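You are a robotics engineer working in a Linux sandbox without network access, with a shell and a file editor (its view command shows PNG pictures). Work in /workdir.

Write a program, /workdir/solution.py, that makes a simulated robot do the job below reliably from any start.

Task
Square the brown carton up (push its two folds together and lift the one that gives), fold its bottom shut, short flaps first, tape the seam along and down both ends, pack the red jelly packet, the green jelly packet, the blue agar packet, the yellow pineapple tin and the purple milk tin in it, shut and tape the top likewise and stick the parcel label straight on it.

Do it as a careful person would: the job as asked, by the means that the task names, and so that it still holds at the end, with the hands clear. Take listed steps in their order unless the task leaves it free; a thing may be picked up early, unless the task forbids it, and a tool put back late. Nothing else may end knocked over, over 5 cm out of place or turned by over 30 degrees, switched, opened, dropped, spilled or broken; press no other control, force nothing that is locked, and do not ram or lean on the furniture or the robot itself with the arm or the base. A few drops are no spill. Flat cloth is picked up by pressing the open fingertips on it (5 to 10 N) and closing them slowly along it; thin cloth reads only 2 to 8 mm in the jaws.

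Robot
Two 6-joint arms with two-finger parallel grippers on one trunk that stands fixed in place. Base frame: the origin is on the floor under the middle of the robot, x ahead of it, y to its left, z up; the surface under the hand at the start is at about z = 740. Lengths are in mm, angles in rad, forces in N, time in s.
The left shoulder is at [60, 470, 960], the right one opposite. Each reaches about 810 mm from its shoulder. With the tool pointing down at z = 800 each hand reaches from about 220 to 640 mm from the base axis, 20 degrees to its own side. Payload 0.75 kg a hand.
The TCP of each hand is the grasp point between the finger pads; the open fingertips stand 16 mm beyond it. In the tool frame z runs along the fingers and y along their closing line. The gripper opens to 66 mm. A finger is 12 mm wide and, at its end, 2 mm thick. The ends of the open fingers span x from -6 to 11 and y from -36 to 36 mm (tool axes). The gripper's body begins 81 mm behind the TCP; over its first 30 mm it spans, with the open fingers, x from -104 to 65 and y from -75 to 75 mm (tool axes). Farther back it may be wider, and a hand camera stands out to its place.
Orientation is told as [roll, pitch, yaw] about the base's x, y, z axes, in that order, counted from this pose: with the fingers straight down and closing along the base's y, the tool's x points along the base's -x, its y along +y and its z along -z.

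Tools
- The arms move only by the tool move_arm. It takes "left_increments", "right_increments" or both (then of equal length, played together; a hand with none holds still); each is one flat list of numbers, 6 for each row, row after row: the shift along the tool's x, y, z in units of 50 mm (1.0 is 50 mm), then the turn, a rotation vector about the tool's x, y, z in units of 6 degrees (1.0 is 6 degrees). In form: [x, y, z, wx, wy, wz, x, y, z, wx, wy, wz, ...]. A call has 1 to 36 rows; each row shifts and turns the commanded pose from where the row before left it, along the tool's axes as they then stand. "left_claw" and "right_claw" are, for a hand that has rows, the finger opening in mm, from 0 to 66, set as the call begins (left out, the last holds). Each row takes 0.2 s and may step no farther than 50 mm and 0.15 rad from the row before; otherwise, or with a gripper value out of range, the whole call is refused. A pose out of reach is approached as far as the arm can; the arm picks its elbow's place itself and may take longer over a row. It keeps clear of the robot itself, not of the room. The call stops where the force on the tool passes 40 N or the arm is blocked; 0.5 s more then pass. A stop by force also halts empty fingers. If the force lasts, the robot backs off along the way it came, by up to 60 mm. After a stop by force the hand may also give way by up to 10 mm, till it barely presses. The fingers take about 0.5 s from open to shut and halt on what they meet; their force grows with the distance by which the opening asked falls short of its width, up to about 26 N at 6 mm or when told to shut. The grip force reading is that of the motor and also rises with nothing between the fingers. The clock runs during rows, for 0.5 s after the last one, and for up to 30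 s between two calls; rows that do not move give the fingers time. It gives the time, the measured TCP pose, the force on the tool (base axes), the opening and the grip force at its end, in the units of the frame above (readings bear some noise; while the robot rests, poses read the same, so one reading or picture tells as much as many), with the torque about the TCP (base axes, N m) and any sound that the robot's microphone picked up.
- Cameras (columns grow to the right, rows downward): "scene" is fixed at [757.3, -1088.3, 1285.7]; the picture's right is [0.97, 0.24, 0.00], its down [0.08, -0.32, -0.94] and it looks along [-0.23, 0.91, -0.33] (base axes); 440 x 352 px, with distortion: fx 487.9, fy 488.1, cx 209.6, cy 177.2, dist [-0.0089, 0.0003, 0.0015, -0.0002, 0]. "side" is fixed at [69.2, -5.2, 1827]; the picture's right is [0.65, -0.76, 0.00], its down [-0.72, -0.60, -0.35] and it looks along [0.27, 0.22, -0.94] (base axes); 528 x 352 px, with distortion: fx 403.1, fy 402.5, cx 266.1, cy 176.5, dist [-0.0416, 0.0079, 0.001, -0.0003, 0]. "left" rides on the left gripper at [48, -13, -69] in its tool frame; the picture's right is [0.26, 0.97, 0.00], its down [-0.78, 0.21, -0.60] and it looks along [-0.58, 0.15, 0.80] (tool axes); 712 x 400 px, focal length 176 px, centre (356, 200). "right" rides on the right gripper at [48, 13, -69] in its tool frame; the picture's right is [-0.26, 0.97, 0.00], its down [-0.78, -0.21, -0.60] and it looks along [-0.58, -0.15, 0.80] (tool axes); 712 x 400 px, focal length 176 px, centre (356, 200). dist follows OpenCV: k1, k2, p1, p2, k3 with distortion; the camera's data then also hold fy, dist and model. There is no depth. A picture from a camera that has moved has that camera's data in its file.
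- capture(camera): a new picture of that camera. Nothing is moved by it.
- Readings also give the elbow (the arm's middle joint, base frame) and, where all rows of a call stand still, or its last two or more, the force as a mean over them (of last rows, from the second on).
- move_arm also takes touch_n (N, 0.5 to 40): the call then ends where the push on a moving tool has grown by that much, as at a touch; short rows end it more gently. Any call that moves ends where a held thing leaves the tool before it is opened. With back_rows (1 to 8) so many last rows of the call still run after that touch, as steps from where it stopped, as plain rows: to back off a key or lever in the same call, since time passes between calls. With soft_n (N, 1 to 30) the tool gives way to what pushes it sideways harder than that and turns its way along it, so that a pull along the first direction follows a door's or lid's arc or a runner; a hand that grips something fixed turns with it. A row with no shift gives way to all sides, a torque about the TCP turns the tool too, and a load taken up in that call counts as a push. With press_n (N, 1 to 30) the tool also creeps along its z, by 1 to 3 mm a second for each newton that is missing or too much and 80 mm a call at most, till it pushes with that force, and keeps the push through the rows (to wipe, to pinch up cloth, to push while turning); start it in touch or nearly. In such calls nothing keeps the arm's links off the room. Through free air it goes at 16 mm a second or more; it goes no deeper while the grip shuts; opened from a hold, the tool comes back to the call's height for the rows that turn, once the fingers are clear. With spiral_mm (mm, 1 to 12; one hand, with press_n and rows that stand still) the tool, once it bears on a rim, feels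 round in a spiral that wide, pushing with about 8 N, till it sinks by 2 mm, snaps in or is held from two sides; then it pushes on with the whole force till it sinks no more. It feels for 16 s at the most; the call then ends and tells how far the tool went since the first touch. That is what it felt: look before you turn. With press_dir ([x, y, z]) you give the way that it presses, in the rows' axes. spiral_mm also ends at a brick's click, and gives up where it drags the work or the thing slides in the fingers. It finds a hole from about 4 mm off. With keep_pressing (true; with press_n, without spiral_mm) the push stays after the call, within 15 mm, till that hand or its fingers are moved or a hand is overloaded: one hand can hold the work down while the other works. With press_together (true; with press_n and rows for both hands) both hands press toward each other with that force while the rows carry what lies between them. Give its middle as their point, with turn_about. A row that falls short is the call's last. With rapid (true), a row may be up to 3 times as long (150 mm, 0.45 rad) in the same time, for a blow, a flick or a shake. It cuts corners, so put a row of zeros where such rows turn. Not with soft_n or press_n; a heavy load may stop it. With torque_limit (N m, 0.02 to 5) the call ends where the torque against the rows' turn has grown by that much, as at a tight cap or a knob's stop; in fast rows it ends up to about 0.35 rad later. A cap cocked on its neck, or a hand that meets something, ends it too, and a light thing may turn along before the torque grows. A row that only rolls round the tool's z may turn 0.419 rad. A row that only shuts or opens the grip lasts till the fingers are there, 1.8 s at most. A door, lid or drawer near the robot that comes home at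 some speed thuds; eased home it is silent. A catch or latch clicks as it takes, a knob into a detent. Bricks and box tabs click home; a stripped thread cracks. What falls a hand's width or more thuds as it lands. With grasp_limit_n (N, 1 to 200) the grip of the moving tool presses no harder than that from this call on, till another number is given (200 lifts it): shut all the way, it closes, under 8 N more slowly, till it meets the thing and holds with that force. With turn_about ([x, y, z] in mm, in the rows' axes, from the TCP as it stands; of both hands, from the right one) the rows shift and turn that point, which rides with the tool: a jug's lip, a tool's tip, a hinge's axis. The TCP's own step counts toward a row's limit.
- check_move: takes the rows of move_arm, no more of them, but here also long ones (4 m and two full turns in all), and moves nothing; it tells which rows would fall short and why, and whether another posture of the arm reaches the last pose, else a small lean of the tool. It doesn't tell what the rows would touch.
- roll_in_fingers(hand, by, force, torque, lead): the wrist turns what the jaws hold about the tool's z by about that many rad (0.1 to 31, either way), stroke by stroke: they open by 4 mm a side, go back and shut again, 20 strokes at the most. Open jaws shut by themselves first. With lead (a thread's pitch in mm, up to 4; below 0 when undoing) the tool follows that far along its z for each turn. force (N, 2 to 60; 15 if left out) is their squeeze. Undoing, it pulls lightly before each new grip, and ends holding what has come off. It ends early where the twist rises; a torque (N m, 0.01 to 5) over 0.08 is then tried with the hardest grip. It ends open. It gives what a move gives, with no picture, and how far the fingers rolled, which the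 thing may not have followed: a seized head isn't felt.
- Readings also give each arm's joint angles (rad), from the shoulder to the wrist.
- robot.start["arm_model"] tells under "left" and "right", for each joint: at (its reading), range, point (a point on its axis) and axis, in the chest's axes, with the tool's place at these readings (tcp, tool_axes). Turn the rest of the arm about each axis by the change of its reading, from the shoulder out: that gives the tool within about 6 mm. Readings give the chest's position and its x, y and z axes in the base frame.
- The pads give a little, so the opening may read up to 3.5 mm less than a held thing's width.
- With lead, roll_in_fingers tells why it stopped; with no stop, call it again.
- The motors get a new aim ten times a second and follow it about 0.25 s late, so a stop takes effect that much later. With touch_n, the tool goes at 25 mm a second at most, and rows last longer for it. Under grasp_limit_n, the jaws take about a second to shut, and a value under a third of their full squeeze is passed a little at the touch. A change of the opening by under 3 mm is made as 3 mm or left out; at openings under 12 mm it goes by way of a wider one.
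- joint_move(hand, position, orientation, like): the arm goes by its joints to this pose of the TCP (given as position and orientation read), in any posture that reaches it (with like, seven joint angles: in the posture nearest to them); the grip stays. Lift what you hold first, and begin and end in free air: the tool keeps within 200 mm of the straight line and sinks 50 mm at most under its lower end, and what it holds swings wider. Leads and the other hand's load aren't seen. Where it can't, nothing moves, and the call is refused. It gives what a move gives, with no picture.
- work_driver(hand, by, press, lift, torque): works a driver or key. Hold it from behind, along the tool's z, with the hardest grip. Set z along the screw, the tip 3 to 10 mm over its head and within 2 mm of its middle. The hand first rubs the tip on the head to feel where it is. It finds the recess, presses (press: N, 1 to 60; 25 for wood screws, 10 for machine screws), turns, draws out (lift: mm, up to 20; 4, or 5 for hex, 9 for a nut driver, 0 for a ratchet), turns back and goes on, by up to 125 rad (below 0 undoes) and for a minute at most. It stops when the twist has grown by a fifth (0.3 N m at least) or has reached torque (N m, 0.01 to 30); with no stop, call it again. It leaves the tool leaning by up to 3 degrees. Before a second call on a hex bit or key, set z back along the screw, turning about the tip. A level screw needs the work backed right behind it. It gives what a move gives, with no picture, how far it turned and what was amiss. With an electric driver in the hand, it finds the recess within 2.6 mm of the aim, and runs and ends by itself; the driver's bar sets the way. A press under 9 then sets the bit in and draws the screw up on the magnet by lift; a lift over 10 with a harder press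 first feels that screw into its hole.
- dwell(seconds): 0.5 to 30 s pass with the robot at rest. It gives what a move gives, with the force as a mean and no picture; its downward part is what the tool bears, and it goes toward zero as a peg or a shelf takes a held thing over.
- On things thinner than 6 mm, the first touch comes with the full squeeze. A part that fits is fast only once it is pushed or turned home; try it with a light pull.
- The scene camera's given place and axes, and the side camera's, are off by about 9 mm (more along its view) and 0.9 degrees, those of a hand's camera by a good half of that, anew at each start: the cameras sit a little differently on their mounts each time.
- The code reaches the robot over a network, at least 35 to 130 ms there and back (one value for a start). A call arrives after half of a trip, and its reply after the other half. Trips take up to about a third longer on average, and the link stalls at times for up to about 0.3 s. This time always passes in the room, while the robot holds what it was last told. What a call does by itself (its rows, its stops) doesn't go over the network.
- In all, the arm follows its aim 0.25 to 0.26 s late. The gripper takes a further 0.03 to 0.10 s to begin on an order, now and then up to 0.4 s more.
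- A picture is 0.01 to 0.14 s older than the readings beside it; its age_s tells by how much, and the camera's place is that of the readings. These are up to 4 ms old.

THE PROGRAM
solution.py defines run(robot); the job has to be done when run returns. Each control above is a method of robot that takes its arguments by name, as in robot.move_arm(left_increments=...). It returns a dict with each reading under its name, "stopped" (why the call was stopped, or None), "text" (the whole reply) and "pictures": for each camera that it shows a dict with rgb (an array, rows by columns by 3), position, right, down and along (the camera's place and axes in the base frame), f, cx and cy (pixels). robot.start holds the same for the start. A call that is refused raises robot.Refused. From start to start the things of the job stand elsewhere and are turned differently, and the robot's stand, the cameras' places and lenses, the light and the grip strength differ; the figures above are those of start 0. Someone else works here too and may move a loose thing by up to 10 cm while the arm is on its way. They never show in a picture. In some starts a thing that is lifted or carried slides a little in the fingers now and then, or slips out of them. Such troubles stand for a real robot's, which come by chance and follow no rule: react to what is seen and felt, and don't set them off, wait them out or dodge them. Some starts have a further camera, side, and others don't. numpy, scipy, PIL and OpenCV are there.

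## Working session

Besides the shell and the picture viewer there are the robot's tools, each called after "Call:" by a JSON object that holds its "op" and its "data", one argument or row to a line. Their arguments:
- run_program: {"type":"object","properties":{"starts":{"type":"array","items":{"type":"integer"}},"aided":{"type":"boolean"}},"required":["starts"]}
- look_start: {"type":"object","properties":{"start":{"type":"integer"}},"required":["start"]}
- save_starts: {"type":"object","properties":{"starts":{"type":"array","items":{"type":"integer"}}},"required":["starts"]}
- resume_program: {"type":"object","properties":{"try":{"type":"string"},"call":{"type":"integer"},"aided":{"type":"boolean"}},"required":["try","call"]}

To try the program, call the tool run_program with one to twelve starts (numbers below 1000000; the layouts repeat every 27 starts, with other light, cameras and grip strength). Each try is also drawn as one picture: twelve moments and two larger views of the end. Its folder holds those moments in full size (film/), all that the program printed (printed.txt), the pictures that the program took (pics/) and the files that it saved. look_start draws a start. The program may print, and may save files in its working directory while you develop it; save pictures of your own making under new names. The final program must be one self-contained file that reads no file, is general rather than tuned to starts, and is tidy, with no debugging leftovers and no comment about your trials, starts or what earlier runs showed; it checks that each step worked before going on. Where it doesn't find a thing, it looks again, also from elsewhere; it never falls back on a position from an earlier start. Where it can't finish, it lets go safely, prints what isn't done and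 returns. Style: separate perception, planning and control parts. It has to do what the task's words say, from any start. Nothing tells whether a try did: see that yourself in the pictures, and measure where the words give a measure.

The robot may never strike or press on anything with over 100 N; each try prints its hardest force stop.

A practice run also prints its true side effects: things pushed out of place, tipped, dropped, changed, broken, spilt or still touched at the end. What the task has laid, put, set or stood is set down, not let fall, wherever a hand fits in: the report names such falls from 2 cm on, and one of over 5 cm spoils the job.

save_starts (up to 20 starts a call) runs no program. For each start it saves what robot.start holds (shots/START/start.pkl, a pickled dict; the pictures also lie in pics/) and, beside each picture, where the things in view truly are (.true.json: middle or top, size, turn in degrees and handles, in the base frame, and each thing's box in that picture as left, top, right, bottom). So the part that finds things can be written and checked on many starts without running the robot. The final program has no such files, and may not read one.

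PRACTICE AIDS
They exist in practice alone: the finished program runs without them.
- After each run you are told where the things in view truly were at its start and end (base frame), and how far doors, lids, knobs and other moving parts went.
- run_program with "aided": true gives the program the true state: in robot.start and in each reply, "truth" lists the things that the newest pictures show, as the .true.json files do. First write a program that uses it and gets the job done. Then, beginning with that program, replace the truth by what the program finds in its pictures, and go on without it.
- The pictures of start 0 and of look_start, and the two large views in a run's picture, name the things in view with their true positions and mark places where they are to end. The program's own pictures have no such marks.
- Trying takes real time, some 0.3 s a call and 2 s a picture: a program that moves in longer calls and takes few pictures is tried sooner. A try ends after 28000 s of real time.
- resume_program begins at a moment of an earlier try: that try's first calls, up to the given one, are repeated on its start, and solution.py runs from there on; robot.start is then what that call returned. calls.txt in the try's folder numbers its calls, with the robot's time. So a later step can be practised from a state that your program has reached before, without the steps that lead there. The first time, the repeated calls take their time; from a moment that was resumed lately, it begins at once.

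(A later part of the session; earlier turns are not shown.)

Call:
{"op": "run_program", "data": {
  "starts": [1000,1001,1002,1003,1004,1005,1006,1007,1008,1009,1010,1011]
}}

```text
start 1000: the program ran to its end; ended at 1066 s after 407 calls; force stops 0; side effects: none; picture: runs/111_start1000/film.png
truly, at the start (base frame, mm): brown carton middle [428.0, 71.0, 742.0], turned -84.0 degrees; red jelly packet middle [325.0, 339.0, 755.0], turned -96.0 degrees; brown carton inside top [388.0, 67.0, 818.0], turned -84.0 degrees; green jelly packet middle [415.0, 306.0, 755.0], turned -100.0 degrees; blue agar packet middle [400.0, 415.0, 752.0], turned -94.0 degrees; yellow pineapple tin middle [330.0, 453.0, 758.0], turned -93.0 degrees; purple milk tin middle [372.0, -392.0, 757.0], turned -99.0 degrees; parcel label middle [529.0, 342.0, 815.0], turned -97.0 degrees; brown carton front bottom flap middle [344.0, 63.0, 742.0], turned to 0.0 degrees (shut 90.0, open 0.0); brown carton left bottom flap middle [345.0, 93.0, 748.0], turned to 0.0 degrees (shut 90.0, open 0.0); brown carton back bottom flap middle [359.0, -87.0, 751.0], turned to 0.0 degrees (shut 90.0, open 0.0); brown carton left wall middle [425.0, 101.0, 748.0], turned to 2.0 degrees (shut 90.0, open 0.0); brown carton right bottom flap middle [366.0, -116.0, 744.0], turned to -0.0 degrees (shut 90.0, open 0.0); brown carton back wall middle [442.0, -78.0, 751.0], turned to 178.0 degrees (shut 90.0, open 0.0); label feeder middle [555.0, 339.0, 777.0], turned -97.0 degrees; brown carton right wall middle [445.0, -108.0, 744.0], turned to 2.0 degrees (shut 90.0, open 0.0)
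truly, at the end (base frame, mm): brown carton middle [441.0, 55.0, 787.0], turned -51.0 degrees; red jelly packet middle [447.0, -17.0, 762.0], turned -53.0 degrees; green jelly packet middle [388.0, -64.0, 762.0], turned -51.0 degrees; blue agar packet middle [318.0, 28.0, 759.0], turned -50.0 degrees; yellow pineapple tin middle [362.0, 78.0, 765.0], turned -64.0 degrees; purple milk tin middle [394.0, 22.0, 760.0], turned -76.0 degrees; parcel label middle [362.0, -14.0, 835.0], turned -141.0 degrees; red tape gun middle [435.0, -272.0, 769.0], turned 10.0 degrees; label feeder middle [555.0, 339.0, 777.0], turned -97.0 degrees; brown carton right top flap middle [425.0, -51.0, 829.0], turned to 90.0 degrees (shut 90.0, open 0.0); brown carton left top flap middle [341.0, 58.0, 829.0], turned to 90.0 degrees (shut 90.0, open 0.0); brown carton right wall middle [450.0, -79.0, 787.0], turned to 87.4 degrees (shut 90.0, open 0.0); brown carton left wall middle [316.0, 87.0, 787.0], turned to 87.4 degrees (shut 90.0, open 0.0); brown carton front top flap middle [411.0, 30.0, 833.0], turned to 90.3 degrees (shut 90.0, open 0.0); brown carton back top flap middle [355.0, -23.0, 833.0], turned to 90.3 degrees (shut 90.0, open 0.0); brown carton back wall middle [325.0, -47.0, 787.0], turned to 92.6 degrees (shut 90.0, open 0.0)
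truly, parts that move: brown carton front bottom flap turns from 90 (shut) to 0 (open) degrees: 0 at the start, -1.4 to 90.5 on the way, 90 at the end; brown carton left bottom flap turns from 90 (shut) to 0 (open) degrees: 0 at the start, -0.8 to 172 on the way, 89.7 at the end; brown carton back bottom flap turns from 90 (shut) to 0 (open) degrees: 0 at the start, -1.5 to 90.6 on the way, 90 at the end; brown carton left wall turns from 90 (shut) to 0 (open) degrees: 2 at the start, 2 to 135 on the way, 87.4 at the end; brown carton right bottom flap turns from 90 (shut) to 0 (open) degrees: -0 at the start, -3.4 to 172 on the way, 89.7 at the end; brown carton back wall turns from 90 (shut) to 0 (open) degrees: 178 at the start, 45 to 178 on the way, 92.6 at the end; brown carton right wall turns from 90 (shut) to 0 (open) degrees: 2 at the start, 2 to 135 on the way, 87.4 at the end; brown carton left top flap turns from 90 (shut) to 0 (open) degrees: 0 at the start, -71.8 to 117.5 on the way, 90 at the end
The box is packed, taped and labelled.

start 1001: the program ran to its end; ended at 958 s after 361 calls; force stops 0; side effects: none; picture: runs/111_start1001/film.png
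truly, at the start (base frame, mm): brown carton middle [465.0, 117.0, 742.0], turned -72.0 degrees; red jelly packet middle [325.0, 335.0, 755.0], turned -70.0 degrees; brown carton inside top [427.0, 105.0, 818.0], turned -72.0 degrees; green jelly packet middle [404.0, 353.0, 755.0], turned -93.0 degrees; blue agar packet middle [434.0, 491.0, 752.0], turned -98.0 degrees; yellow pineapple tin middle [319.0, 475.0, 758.0], turned -102.0 degrees; purple milk tin middle [363.0, -342.0, 757.0], turned -66.0 degrees; parcel label middle [514.0, 409.0, 815.0], turned -91.0 degrees; brown carton back bottom flap middle [431.0, -52.0, 751.0], turned to 0.0 degrees (shut 90.0, open 0.0); brown carton front bottom flap middle [385.0, 91.0, 742.0], turned to 0.0 degrees (shut 90.0, open 0.0); brown carton left bottom flap middle [380.0, 121.0, 748.0], turned to 0.0 degrees (shut 90.0, open 0.0); brown carton back wall middle [510.0, -26.0, 751.0], turned to 178.0 degrees (shut 90.0, open 0.0); brown carton left wall middle [456.0, 145.0, 748.0], turned to 2.0 degrees (shut 90.0, open 0.0); red tape gun middle [460.0, -215.0, 769.0], turned 10.0 degrees; brown carton back top flap middle [590.0, -1.0, 751.0], turned to 0.0 degrees (shut 90.0, open 0.0); brown carton front top flap middle [545.0, 142.0, 742.0], turned to 0.0 degrees (shut 90.0, open 0.0)
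truly, at the end (base frame, mm): brown carton middle [454.0, 56.0, 787.0], turned -53.0 degrees; red jelly packet middle [460.0, -17.0, 762.0], turned -54.0 degrees; brown carton inside top [393.0, 10.0, 748.0], turned -53.0 degrees; green jelly packet middle [404.0, -64.0, 762.0], turned 125.0 degrees; blue agar packet middle [335.0, 38.0, 759.0], turned -54.0 degrees; yellow pineapple tin middle [383.0, 85.0, 765.0], turned -77.0 degrees; purple milk tin middle [407.0, 24.0, 760.0], turned -59.0 degrees; parcel label middle [372.0, -10.0, 835.0], turned -144.0 degrees; label feeder middle [540.0, 409.0, 777.0], turned -91.0 degrees; red tape gun middle [442.0, -216.0, 769.0], turned 9.0 degrees; brown carton left top flap middle [355.0, 63.0, 829.0], turned to 90.0 degrees (shut 90.0, open 0.0); brown carton right top flap middle [435.0, -49.0, 829.0], turned to 90.0 degrees (shut 90.0, open 0.0); brown carton left wall middle [331.0, 93.0, 787.0], turned to 87.4 degrees (shut 90.0, open 0.0); brown carton right wall middle [459.0, -78.0, 787.0], turned to 87.4 degrees (shut 90.0, open 0.0); brown carton front top flap middle [424.0, 33.0, 833.0], turned to 90.3 degrees (shut 90.0, open 0.0); brown carton back top flap middle [366.0, -18.0, 833.0], turned to 90.3 degrees (shut 90.0, open 0.0)
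truly, parts that move: brown carton back bottom flap turns from 90 (shut) to 0 (open) degrees: 0 at the start, -1.5 to 90.6 on the way, 90 at the end; brown carton front bottom flap turns from 90 (shut) to 0 (open) degrees: 0 at the start, -1.4 to 90.5 on the way, 90.1 at the end; brown carton left bottom flap turns from 90 (shut) to 0 (open) degrees: 0 at the start, -1.1 to 172 on the way, 89.7 at the end; brown carton back wall turns from 90 (shut) to 0 (open) degrees: 178 at the start, 45 to 178 on the way, 92.6 at the end; brown carton left wall turns from 90 (shut) to 0 (open) degrees: 2 at the start, 2 to 135 on the way, 87.4 at the end; brown carton back top flap turns from 90 (shut) to 0 (open) degrees: 0 at the start, -78.8 to 90.3 on the way, 90.3 at the end; brown carton front top flap turns from 90 (shut) to 0 (open) degrees: 0 at the start, -72.2 to 90.5 on the way, 90.3 at the end; brown carton left top flap turns from 90 (shut) to 0 (open) degrees: 0 at the start, -71.9 to 115.2 on the way, 90 at the end
The box is packed, taped and labelled.

start 1002: the simulator could not run this start; take another

start 1003: the program did not end by itself; ended at 44 s after 35 calls; force stops 0; side effects: none; picture: runs/111_start1003/film.png
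truly, at the start (base frame, mm): brown carton middle [482.0, -19.0, 742.0], turned -80.0 degrees; red jelly packet middle [306.0, 181.0, 755.0], turned -79.0 degrees; brown carton inside top [443.0, -26.0, 818.0], turned -80.0 degrees; green jelly packet middle [397.0, 225.0, 755.0], turned -103.0 degrees; blue agar packet middle [428.0, 332.0, 752.0], turned -68.0 degrees; yellow pineapple tin middle [312.0, 337.0, 758.0], turned -91.0 degrees; purple milk tin middle [370.0, -501.0, 757.0], turned -76.0 degrees; parcel label middle [577.0, 294.0, 815.0], turned -110.0 degrees; label feeder middle [602.0, 286.0, 777.0], turned -110.0 degrees; brown carton left bottom flap middle [398.0, -3.0, 748.0], turned to 0.0 degrees (shut 90.0, open 0.0); brown carton left wall middle [477.0, 11.0, 748.0], turned to 2.0 degrees (shut 90.0, open 0.0); brown carton front bottom flap middle [399.0, -33.0, 742.0], turned to 0.0 degrees (shut 90.0, open 0.0); brown carton back bottom flap middle [424.0, -181.0, 751.0], turned to 0.0 degrees (shut 90.0, open 0.0); brown carton left top flap middle [556.0, 24.0, 748.0], turned to 0.0 degrees (shut 90.0, open 0.0); brown carton front top flap middle [564.0, -5.0, 742.0], turned to 0.0 degrees (shut 90.0, open 0.0); brown carton back wall middle [507.0, -167.0, 751.0], turned to 178.0 degrees (shut 90.0, open 0.0)
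truly, at the end (base frame, mm): brown carton middle [482.0, -19.0, 742.0], turned -80.0 degrees; red jelly packet middle [306.0, 181.0, 755.0], turned -79.0 degrees; brown carton inside top [443.0, -26.0, 818.0], turned -80.0 degrees; green jelly packet middle [397.0, 225.0, 755.0], turned -103.0 degrees; blue agar packet middle [428.0, 332.0, 752.0], turned -68.0 degrees; yellow pineapple tin middle [312.0, 337.0, 758.0], turned -91.0 degrees; purple milk tin middle [370.0, -501.0, 757.0], turned -76.0 degrees; parcel label middle [577.0, 294.0, 815.0], turned -110.0 degrees; red tape gun middle [460.0, -365.0, 769.0], turned 10.0 degrees; label feeder middle [602.0, 286.0, 777.0], turned -110.0 degrees; brown carton right bottom flap middle [433.0, -210.0, 744.0], turned to -0.0 degrees (shut 90.0, open 0.0); brown carton back bottom flap middle [424.0, -181.0, 751.0], turned to 0.0 degrees (shut 90.0, open 0.0); brown carton back wall middle [507.0, -167.0, 751.0], turned to 178.0 degrees (shut 90.0, open 0.0); brown carton back top flap middle [590.0, -153.0, 751.0], turned to 0.0 degrees (shut 90.0, open 0.0); brown carton left top flap middle [556.0, 24.0, 748.0], turned to 0.0 degrees (shut 90.0, open 0.0); brown carton front bottom flap middle [399.0, -33.0, 742.0], turned to 0.0 degrees (shut 90.0, open 0.0)
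truly, parts that move: brown carton left bottom flap turns from 90 (shut) to 0 (open) degrees: 0 at the start, 0 to 0 on the way, 0 at the end; brown carton left wall turns from 90 (shut) to 0 (open) degrees: 2 at the start, 2 to 2 on the way, 2 at the end; brown carton front bottom flap turns from 90 (shut) to 0 (open) degrees: 0 at the start, 0 to 0 on the way, 0 at the end; brown carton back bottom flap turns from 90 (shut) to 0 (open) degrees: 0 at the start, 0 to 0 on the way, 0 at the end; brown carton left top flap turns from 90 (shut) to 0 (open) degrees: 0 at the start, 0 to 0 on the way, 0 at the end; brown carton front top flap turns from 90 (shut) to 0 (open) degrees: 0 at the start, 0 to 0 on the way, 0 at the end; brown carton back wall turns from 90 (shut) to 0 (open) degrees: 178 at the start, 178 to 178 on the way, 178 at the end; brown carton back top flap turns from 90 (shut) to 0 (open) degrees: 0 at the start, 0 to 0 on the way, 0 at the end

start 1004: the program ran to its end; ended at 989 s after 372 calls; force stops 0; side effects: none; picture: runs/111_start1004/film.png
truly, at the start (base frame, mm): brown carton middle [486.0, 2.0, 742.0], turned -91.0 degrees; red jelly packet middle [342.0, 278.0, 755.0], turned -88.0 degrees; brown carton inside top [447.0, 3.0, 818.0], turned -91.0 degrees; green jelly packet middle [411.0, 265.0, 755.0], turned -89.0 degrees; blue agar packet middle [434.0, 377.0, 752.0], turned -83.0 degrees; yellow pineapple tin middle [330.0, 401.0, 758.0], turned -116.0 degrees; purple milk tin middle [351.0, -435.0, 757.0], turned -80.0 degrees; parcel label middle [560.0, 298.0, 815.0], turned -104.0 degrees; brown carton front bottom flap middle [402.0, 3.0, 742.0], turned to 0.0 degrees (shut 90.0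, open 0.0); brown carton left bottom flap middle [407.0, 33.0, 748.0], turned to 0.0 degrees (shut 90.0, open 0.0); brown carton back bottom flap middle [400.0, -146.0, 751.0], turned to 0.0 degrees (shut 90.0, open 0.0); brown carton left wall middle [487.0, 32.0, 748.0], turned to 2.0 degrees (shut 90.0, open 0.0); brown carton right bottom flap middle [404.0, -177.0, 744.0], turned to -0.0 degrees (shut 90.0, open 0.0); brown carton back wall middle [484.0, -148.0, 751.0], turned to 178.0 degrees (shut 90.0, open 0.0); label feeder middle [585.0, 292.0, 777.0], turned -104.0 degrees; brown carton right wall middle [484.0, -178.0, 744.0], turned to 2.0 degrees (shut 90.0, open 0.0)
truly, at the end (base frame, mm): brown carton middle [457.0, 72.0, 787.0], turned -50.0 degrees; red jelly packet middle [467.0, -1.0, 762.0], turned -51.0 degrees; green jelly packet middle [409.0, -50.0, 762.0], turned -53.0 degrees; blue agar packet middle [336.0, 50.0, 759.0], turned -50.0 degrees; yellow pineapple tin middle [385.0, 99.0, 765.0], turned -86.0 degrees; purple milk tin middle [414.0, 41.0, 760.0], turned -88.0 degrees; parcel label middle [381.0, 4.0, 835.0], turned -139.0 degrees; red tape gun middle [453.0, -328.0, 769.0], turned 1.0 degrees; label feeder middle [585.0, 292.0, 777.0], turned -104.0 degrees; brown carton left top flap middle [357.0, 74.0, 829.0], turned to 90.0 degrees (shut 90.0, open 0.0); brown carton left wall middle [331.0, 102.0, 787.0], turned to 87.4 degrees (shut 90.0, open 0.0); brown carton front top flap middle [428.0, 47.0, 833.0], turned to 90.3 degrees (shut 90.0, open 0.0); brown carton right top flap middle [443.0, -33.0, 829.0], turned to 90.0 degrees (shut 90.0, open 0.0); brown carton right wall middle [469.0, -62.0, 787.0], turned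 to 87.4 degrees (shut 90.0, open 0.0); brown carton back top flap middle [373.0, -7.0, 833.0], turned to 90.3 degrees (shut 90.0, open 0.0); brown carton left bottom flap middle [357.0, 74.0, 745.0], turned to 89.7 degrees (shut 90.0, open 0.0)
truly, parts that move: brown carton front bottom flap turns from 90 (shut) to 0 (open) degrees: 0 at the start, -1.4 to 90.5 on the way, 90.1 at the end; brown carton left bottom flap turns from 90 (shut) to 0 (open) degrees: 0 at the start, -1.2 to 172 on the way, 89.7 at the end; brown carton back bottom flap turns from 90 (shut) to 0 (open) degrees: 0 at the start, -1.5 to 90.6 on the way, 90 at the end; brown carton left wall turns from 90 (shut) to 0 (open) degrees: 2 at the start, 2 to 135 on the way, 87.4 at the end; brown carton right bottom flap turns from 90 (shut) to 0 (open) degrees: -0 at the start, -1.5 to 172 on the way, 89.7 at the end; brown carton back wall turns from 90 (shut) to 0 (open) degrees: 178 at the start, 45 to 178 on the way, 92.6 at the end; brown carton right wall turns from 90 (shut) to 0 (open) degrees: 2 at the start, 2 to 135 on the way, 87.4 at the end; brown carton back top flap turns from 90 (shut) to 0 (open) degrees: 0 at the start, -79.2 to 90.3 on the way, 90.3 at the end
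The box is packed, taped and labelled.

start 1005: the simulator could not run this start; take another

start 1006: the simulator could not run this start; take another

start 1007: the program ran to its end; ended at 961 s after 358 calls; force stops 0; side effects: none; picture: runs/111_start1007/film.png
truly, at the start (base frame, mm): brown carton middle [447.0, 39.0, 742.0], turned -85.0 degrees; red jelly packet middle [330.0, 239.0, 755.0], turned -96.0 degrees; brown carton inside top [408.0, 35.0, 818.0], turned -85.0 degrees; green jelly packet middle [412.0, 267.0, 755.0], turned -89.0 degrees; blue agar packet middle [386.0, 404.0, 752.0], turned -104.0 degrees; yellow pineapple tin middle [304.0, 352.0, 758.0], turned -98.0 degrees; purple milk tin middle [383.0, -430.0, 757.0], turned -99.0 degrees; parcel label middle [529.0, 260.0, 815.0], turned -71.0 degrees; brown carton front bottom flap middle [364.0, 31.0, 742.0], turned to 0.0 degrees (shut 90.0, open 0.0); brown carton left bottom flap middle [365.0, 62.0, 748.0], turned to 0.0 degrees (shut 90.0, open 0.0); brown carton back bottom flap middle [377.0, -118.0, 751.0], turned to 0.0 degrees (shut 90.0, open 0.0); brown carton right bottom flap middle [383.0, -148.0, 744.0], turned to -0.0 degrees (shut 90.0, open 0.0); brown carton left wall middle [444.0, 69.0, 748.0], turned to 2.0 degrees (shut 90.0, open 0.0); brown carton back wall middle [460.0, -111.0, 751.0], turned to 178.0 degrees (shut 90.0, open 0.0); brown carton right wall middle [463.0, -141.0, 744.0], turned to 2.0 degrees (shut 90.0, open 0.0); label feeder middle [554.0, 268.0, 777.0], turned -71.0 degrees
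truly, at the end (base frame, mm): brown carton middle [465.0, 73.0, 787.0], turned -50.0 degrees; red jelly packet middle [474.0, -3.0, 762.0], turned -50.0 degrees; green jelly packet middle [419.0, -51.0, 762.0], turned -61.0 degrees; blue agar packet middle [346.0, 50.0, 759.0], turned -49.0 degrees; yellow pineapple tin middle [397.0, 98.0, 765.0], turned -69.0 degrees; purple milk tin middle [422.0, 41.0, 760.0], turned -84.0 degrees; parcel label middle [387.0, 1.0, 835.0], turned -140.0 degrees; red tape gun middle [443.0, -320.0, 769.0], turned 9.0 degrees; label feeder middle [554.0, 268.0, 777.0], turned -71.0 degrees; brown carton left top flap middle [365.0, 75.0, 829.0], turned to 90.0 degrees (shut 90.0, open 0.0); brown carton left wall middle [339.0, 103.0, 787.0], turned to 87.4 degrees (shut 90.0, open 0.0); brown carton front top flap middle [436.0, 49.0, 833.0], turned to 90.3 degrees (shut 90.0, open 0.0); brown carton right top flap middle [452.0, -32.0, 829.0], turned to 90.0 degrees (shut 90.0, open 0.0); brown carton right wall middle [477.0, -60.0, 787.0], turned to 87.4 degrees (shut 90.0, open 0.0); brown carton back top flap middle [381.0, -6.0, 833.0], turned to 90.3 degrees (shut 90.0, open 0.0); brown carton left bottom flap middle [365.0, 75.0, 745.0], turned to 89.7 degrees (shut 90.0, open 0.0)
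truly, parts that move: brown carton front bottom flap turns from 90 (shut) to 0 (open) degrees: 0 at the start, -1.4 to 90.5 on the way, 90 at the end; brown carton left bottom flap turns from 90 (shut) to 0 (open) degrees: 0 at the start, -1.5 to 172 on the way, 89.7 at the end; brown carton back bottom flap turns from 90 (shut) to 0 (open) degrees: 0 at the start, -1.5 to 90.5 on the way, 90 at the end; brown carton right bottom flap turns from 90 (shut) to 0 (open) degrees: -0 at the start, -1.6 to 172 on the way, 89.7 at the end; brown carton left wall turns from 90 (shut) to 0 (open) degrees: 2 at the start, 2 to 135 on the way, 87.4 at the end; brown carton back wall turns from 90 (shut) to 0 (open) degrees: 178 at the start, 45 to 178 on the way, 92.6 at the end; brown carton right wall turns from 90 (shut) to 0 (open) degrees: 2 at the start, 2 to 135 on the way, 87.4 at the end; brown carton back top flap turns from 90 (shut) to 0 (open) degrees: 0 at the start, -79.7 to 90.3 on the way, 90.3 at the end
The box is packed, taped and labelled.

start 1008: the program ran to its end; ended at 992 s after 369 calls; force stops 0; side effects: pc green was dropped, not set down; picture: runs/111_start1008/film.png
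truly, at the start (base frame, mm): brown carton middle [444.0, 38.0, 742.0], turned -95.0 degrees; red jelly packet middle [331.0, 286.0, 755.0], turned -94.0 degrees; brown carton inside top [404.0, 41.0, 818.0], turned -95.0 degrees; green jelly packet middle [411.0, 271.0, 755.0], turned -94.0 degrees; blue agar packet middle [436.0, 370.0, 752.0], turned -93.0 degrees; yellow pineapple tin middle [321.0, 373.0, 758.0], turned -80.0 degrees; purple milk tin middle [376.0, -450.0, 757.0], turned -90.0 degrees; parcel label middle [526.0, 297.0, 815.0], turned -101.0 degrees; label feeder middle [552.0, 292.0, 777.0], turned -101.0 degrees; brown carton back bottom flap middle [348.0, -105.0, 751.0], turned to 0.0 degrees (shut 90.0, open 0.0); brown carton right bottom flap middle [350.0, -135.0, 744.0], turned to -0.0 degrees (shut 90.0, open 0.0); brown carton back wall middle [432.0, -112.0, 751.0], turned to 178.0 degrees (shut 90.0, open 0.0); brown carton right wall middle [430.0, -142.0, 744.0], turned to 2.0 degrees (shut 90.0, open 0.0); brown carton front bottom flap middle [360.0, 44.0, 742.0], turned to 0.0 degrees (shut 90.0, open 0.0); brown carton left bottom flap middle [367.0, 74.0, 748.0], turned to 0.0 degrees (shut 90.0, open 0.0); brown carton left wall middle [446.0, 68.0, 748.0], turned to 2.0 degrees (shut 90.0, open 0.0)
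truly, at the end (base frame, mm): brown carton middle [449.0, 77.0, 787.0], turned -52.0 degrees; red jelly packet middle [452.0, 3.0, 762.0], turned -51.0 degrees; brown carton inside top [388.0, 30.0, 748.0], turned -52.0 degrees; green jelly packet middle [387.0, -51.0, 762.0], turned -52.0 degrees; blue agar packet middle [326.0, 60.0, 759.0], turned -53.0 degrees; yellow pineapple tin middle [377.0, 102.0, 765.0], turned -54.0 degrees; purple milk tin middle [402.0, 46.0, 760.0], turned -71.0 degrees; parcel label middle [367.0, 8.0, 835.0], turned -142.0 degrees; red tape gun middle [447.0, -317.0, 769.0], turned 11.0 degrees; label feeder middle [552.0, 292.0, 777.0], turned -101.0 degrees; brown carton left top flap middle [349.0, 82.0, 829.0], turned to 90.0 degrees (shut 90.0, open 0.0); brown carton left wall middle [325.0, 111.0, 787.0], turned to 87.4 degrees (shut 90.0, open 0.0); brown carton front top flap middle [419.0, 53.0, 833.0], turned to 90.3 degrees (shut 90.0, open 0.0); brown carton right top flap middle [431.0, -28.0, 829.0], turned to 90.0 degrees (shut 90.0, open 0.0); brown carton right wall middle [456.0, -57.0, 787.0], turned to 87.4 degrees (shut 90.0, open 0.0); brown carton left bottom flap middle [349.0, 82.0, 745.0], turned to 89.7 degrees (shut 90.0, open 0.0)
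truly, parts that move: brown carton back bottom flap turns from 90 (shut) to 0 (open) degrees: 0 at the start, -1.5 to 90.6 on the way, 90 at the end; brown carton right bottom flap turns from 90 (shut) to 0 (open) degrees: -0 at the start, -1.4 to 172 on the way, 89.7 at the end; brown carton back wall turns from 90 (shut) to 0 (open) degrees: 178 at the start, 45 to 178 on the way, 92.6 at the end; brown carton right wall turns from 90 (shut) to 0 (open) degrees: 2 at the start, 2 to 135 on the way, 87.4 at the end; brown carton front bottom flap turns from 90 (shut) to 0 (open) degrees: 0 at the start, -1.4 to 90.5 on the way, 90.1 at the end; brown carton left bottom flap turns from 90 (shut) to 0 (open) degrees: 0 at the start, -1.3 to 172 on the way, 89.7 at the end; brown carton left wall turns from 90 (shut) to 0 (open) degrees: 2 at the start, 2 to 135 on the way, 87.4 at the end; brown carton back top flap turns from 90 (shut) to 0 (open) degrees: 0 at the start, -79.2 to 90.3 on the way, 90.3 at the end
The box is packed, taped and labelled.

start 1009: the simulator could not run this start; take another

start 1010: the program ran to its end; ended at 476 s after 220 calls; force stops 1, the hardest at 44 N; side effects: none; picture: runs/111_start1010/film.png
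truly, at the start (base frame, mm): red jelly packet middle [332.0, 435.0, 755.0], turned -93.0 degrees; brown carton inside top [428.0, 182.0, 818.0], turned -89.0 degrees; green jelly packet middle [410.0, 397.0, 755.0], turned -83.0 degrees; blue agar packet middle [423.0, 553.0, 752.0], turned -107.0 degrees; yellow pineapple tin middle [318.0, 554.0, 758.0], turned -92.0 degrees; purple milk tin middle [383.0, -297.0, 757.0], turned -110.0 degrees; parcel label middle [529.0, 473.0, 815.0], turned -103.0 degrees; brown carton back bottom flap middle [386.0, 32.0, 751.0], turned to 0.0 degrees (shut 90.0, open 0.0); brown carton right bottom flap middle [390.0, 2.0, 744.0], turned to -0.0 degrees (shut 90.0, open 0.0); brown carton back wall middle [470.0, 33.0, 751.0], turned to 178.0 degrees (shut 90.0, open 0.0); brown carton front bottom flap middle [384.0, 181.0, 742.0], turned to 0.0 degrees (shut 90.0, open 0.0); brown carton left bottom flap middle [387.0, 212.0, 748.0], turned to 0.0 degrees (shut 90.0, open 0.0); red tape gun middle [460.0, -165.0, 769.0], turned 10.0 degrees; brown carton back top flap middle [554.0, 34.0, 751.0], turned to 0.0 degrees (shut 90.0, open 0.0); brown carton left wall middle [467.0, 213.0, 748.0], turned to 2.0 degrees (shut 90.0, open 0.0); label feeder middle [554.0, 467.0, 777.0], turned -103.0 degrees
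truly, at the end (base frame, mm): brown carton middle [352.0, -44.0, 861.0], turned -48.0 degrees; red jelly packet middle [332.0, 435.0, 755.0], turned -93.0 degrees; brown carton inside top [409.0, 7.0, 901.0], turned -48.0 degrees; green jelly packet middle [410.0, 397.0, 755.0], turned -83.0 degrees; blue agar packet middle [423.0, 553.0, 752.0], turned -107.0 degrees; yellow pineapple tin middle [318.0, 554.0, 758.0], turned -92.0 degrees; purple milk tin middle [383.0, -297.0, 757.0], turned -110.0 degrees; parcel label middle [529.0, 473.0, 815.0], turned -103.0 degrees; red tape gun middle [500.0, -414.0, 789.0], turned -94.0 degrees; label feeder middle [554.0, 467.0, 777.0], turned -103.0 degrees; brown carton right wall middle [482.0, -75.0, 861.0], turned to 87.4 degrees (shut 90.0, open 0.0); brown carton left wall middle [340.0, 84.0, 861.0], turned to 87.4 degrees (shut 90.0, open 0.0); brown carton left bottom flap middle [363.0, 55.0, 897.0], turned to 99.7 degrees (shut 90.0, open 0.0); brown carton right bottom flap middle [458.0, -46.0, 896.0], turned to 100.3 degrees (shut 90.0, open 0.0); brown carton back bottom flap middle [448.0, 33.0, 930.0], turned to 52.4 degrees (shut 90.0, open 0.0); brown carton front bottom flap middle [374.0, -24.0, 930.0], turned to 52.3 degrees (shut 90.0, open 0.0)
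truly, parts that move: brown carton back bottom flap turns from 90 (shut) to 0 (open) degrees: 0 at the start, 0 to 90.6 on the way, 52.4 at the end; brown carton right bottom flap turns from 90 (shut) to 0 (open) degrees: -0 at the start, -1 to 172 on the way, 100.3 at the end; brown carton back wall turns from 90 (shut) to 0 (open) degrees: 178 at the start, 45 to 178 on the way, 92.6 at the end; brown carton front bottom flap turns from 90 (shut) to 0 (open) degrees: 0 at the start, 0 to 90.6 on the way, 52.3 at the end; brown carton left bottom flap turns from 90 (shut) to 0 (open) degrees: 0 at the start, -1.5 to 172 on the way, 99.7 at the end; brown carton back top flap turns from 90 (shut) to 0 (open) degrees: 0 at the start, 0 to 1.7 on the way, 1.7 at the end; brown carton left wall turns from 90 (shut) to 0 (open) degrees: 2 at the start, 2 to 135 on the way, 87.4 at the end; brown carton left top flap turns from 90 (shut) to 0 (open) degrees: 0 at the start, 0 to 0 on the way, 0 at the end
Could not tape the bottom: the tape gun is not to be found.
Not done: tape the bottom; turn the box over; pack the goods; fold the top shut; tape the top; put the tape gun back; stick the label on.

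start 1011: the simulator could not run this start; take another
```

```bash
cd /workdir; df -h . /tmp | head; free -g; nproc; ps aux --sort=-%mem | head -8; ls runs | tail -20; for d in runs/111_*; do echo "== $d"; ls $d; tail -5 $d/printed.txt; done
```

```text
Filesystem      Size  Used Avail Use% Mounted on
/dev/vda        252G  4.3G   77G   6% /
/dev/vda        252G  4.3G   77G   6% /
               total        used        free      shared  buff/cache   available
Mem:               3           0           3           0           0           3
Swap:              0           0           0
2
USER       PID %CPU %MEM    VSZ   RSS TTY      STAT START   TIME COMMAND
root         1  0.5  0.3  67620 15108 ?        S<Ll 12:36   2:53 /process_api --firecracker-init --addr 0.0.0.0:2024 --max-ws-buffer-size 32768 --block-local-connections --log-vsock-port 5002 --control-vsock-port 5001 --listen-vsock-port 2024 --tcp-readiness-only --auth-required
agent    10546  0.0  0.1   7112  4224 ?        R    20:45   0:00 ps aux --sort=-%mem
agent    10538  0.0  0.0   6112  3344 ?        S    20:45   0:00 bash /dev/fd/3
agent      445  0.0  0.0   6112  3296 ?        Ss   12:36   0:02 bash /dev/fd/3
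agent    10547  0.0  0.0   7696  3184 ?        S    20:45   0:00 head -8
agent    10539  0.0  0.0   5852  2792 ?        S    20:45   0:00 bash /dev/fd/3
109_start205
109_start206
109_start207
109_start208
109_start209
109_start212
109_start220
110_start207
111_start1000
111_start1001
111_start1002
111_start1003
111_start1004
111_start1005
111_start1006
111_start1007
111_start1008
111_start1009
111_start1010
111_start1011
== runs/111_start1000
calls.txt
film
film.png
pics
printed.txt
solution.py
The box is packed, taped and labelled.
== runs/111_start1001
calls.txt
film
film.png
pics
printed.txt
solution.py
The box is packed, taped and labelled.
== runs/111_start1002
pics
printed.txt
solution.py
== runs/111_start1003
calls.txt
film
film.png
pics
printed.txt
solution.py
== runs/111_start1004
calls.txt
film
film.png
pics
printed.txt
solution.py
The box is packed, taped and labelled.
== runs/111_start1005
pics
printed.txt
solution.py
== runs/111_start1006
pics
printed.txt
solution.py
== runs/111_start1007
calls.txt
film
film.png
pics
printed.txt
solution.py
The box is packed, taped and labelled.
== runs/111_start1008
calls.txt
film
film.png
pics
printed.txt
solution.py
The box is packed, taped and labelled.
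== runs/111_start1009
pics
printed.txt
solution.py
== runs/111_start1010
calls.txt
film
film.png
pics
printed.txt
solution.py
Could not tape the bottom: the tape gun is not to be found.
Not done: tape the bottom; turn the box over; pack the goods; fold the top shut; tape the top; put the tape gun back; stick the label on.
== runs/111_start1011
pics
printed.txt
solution.py
```

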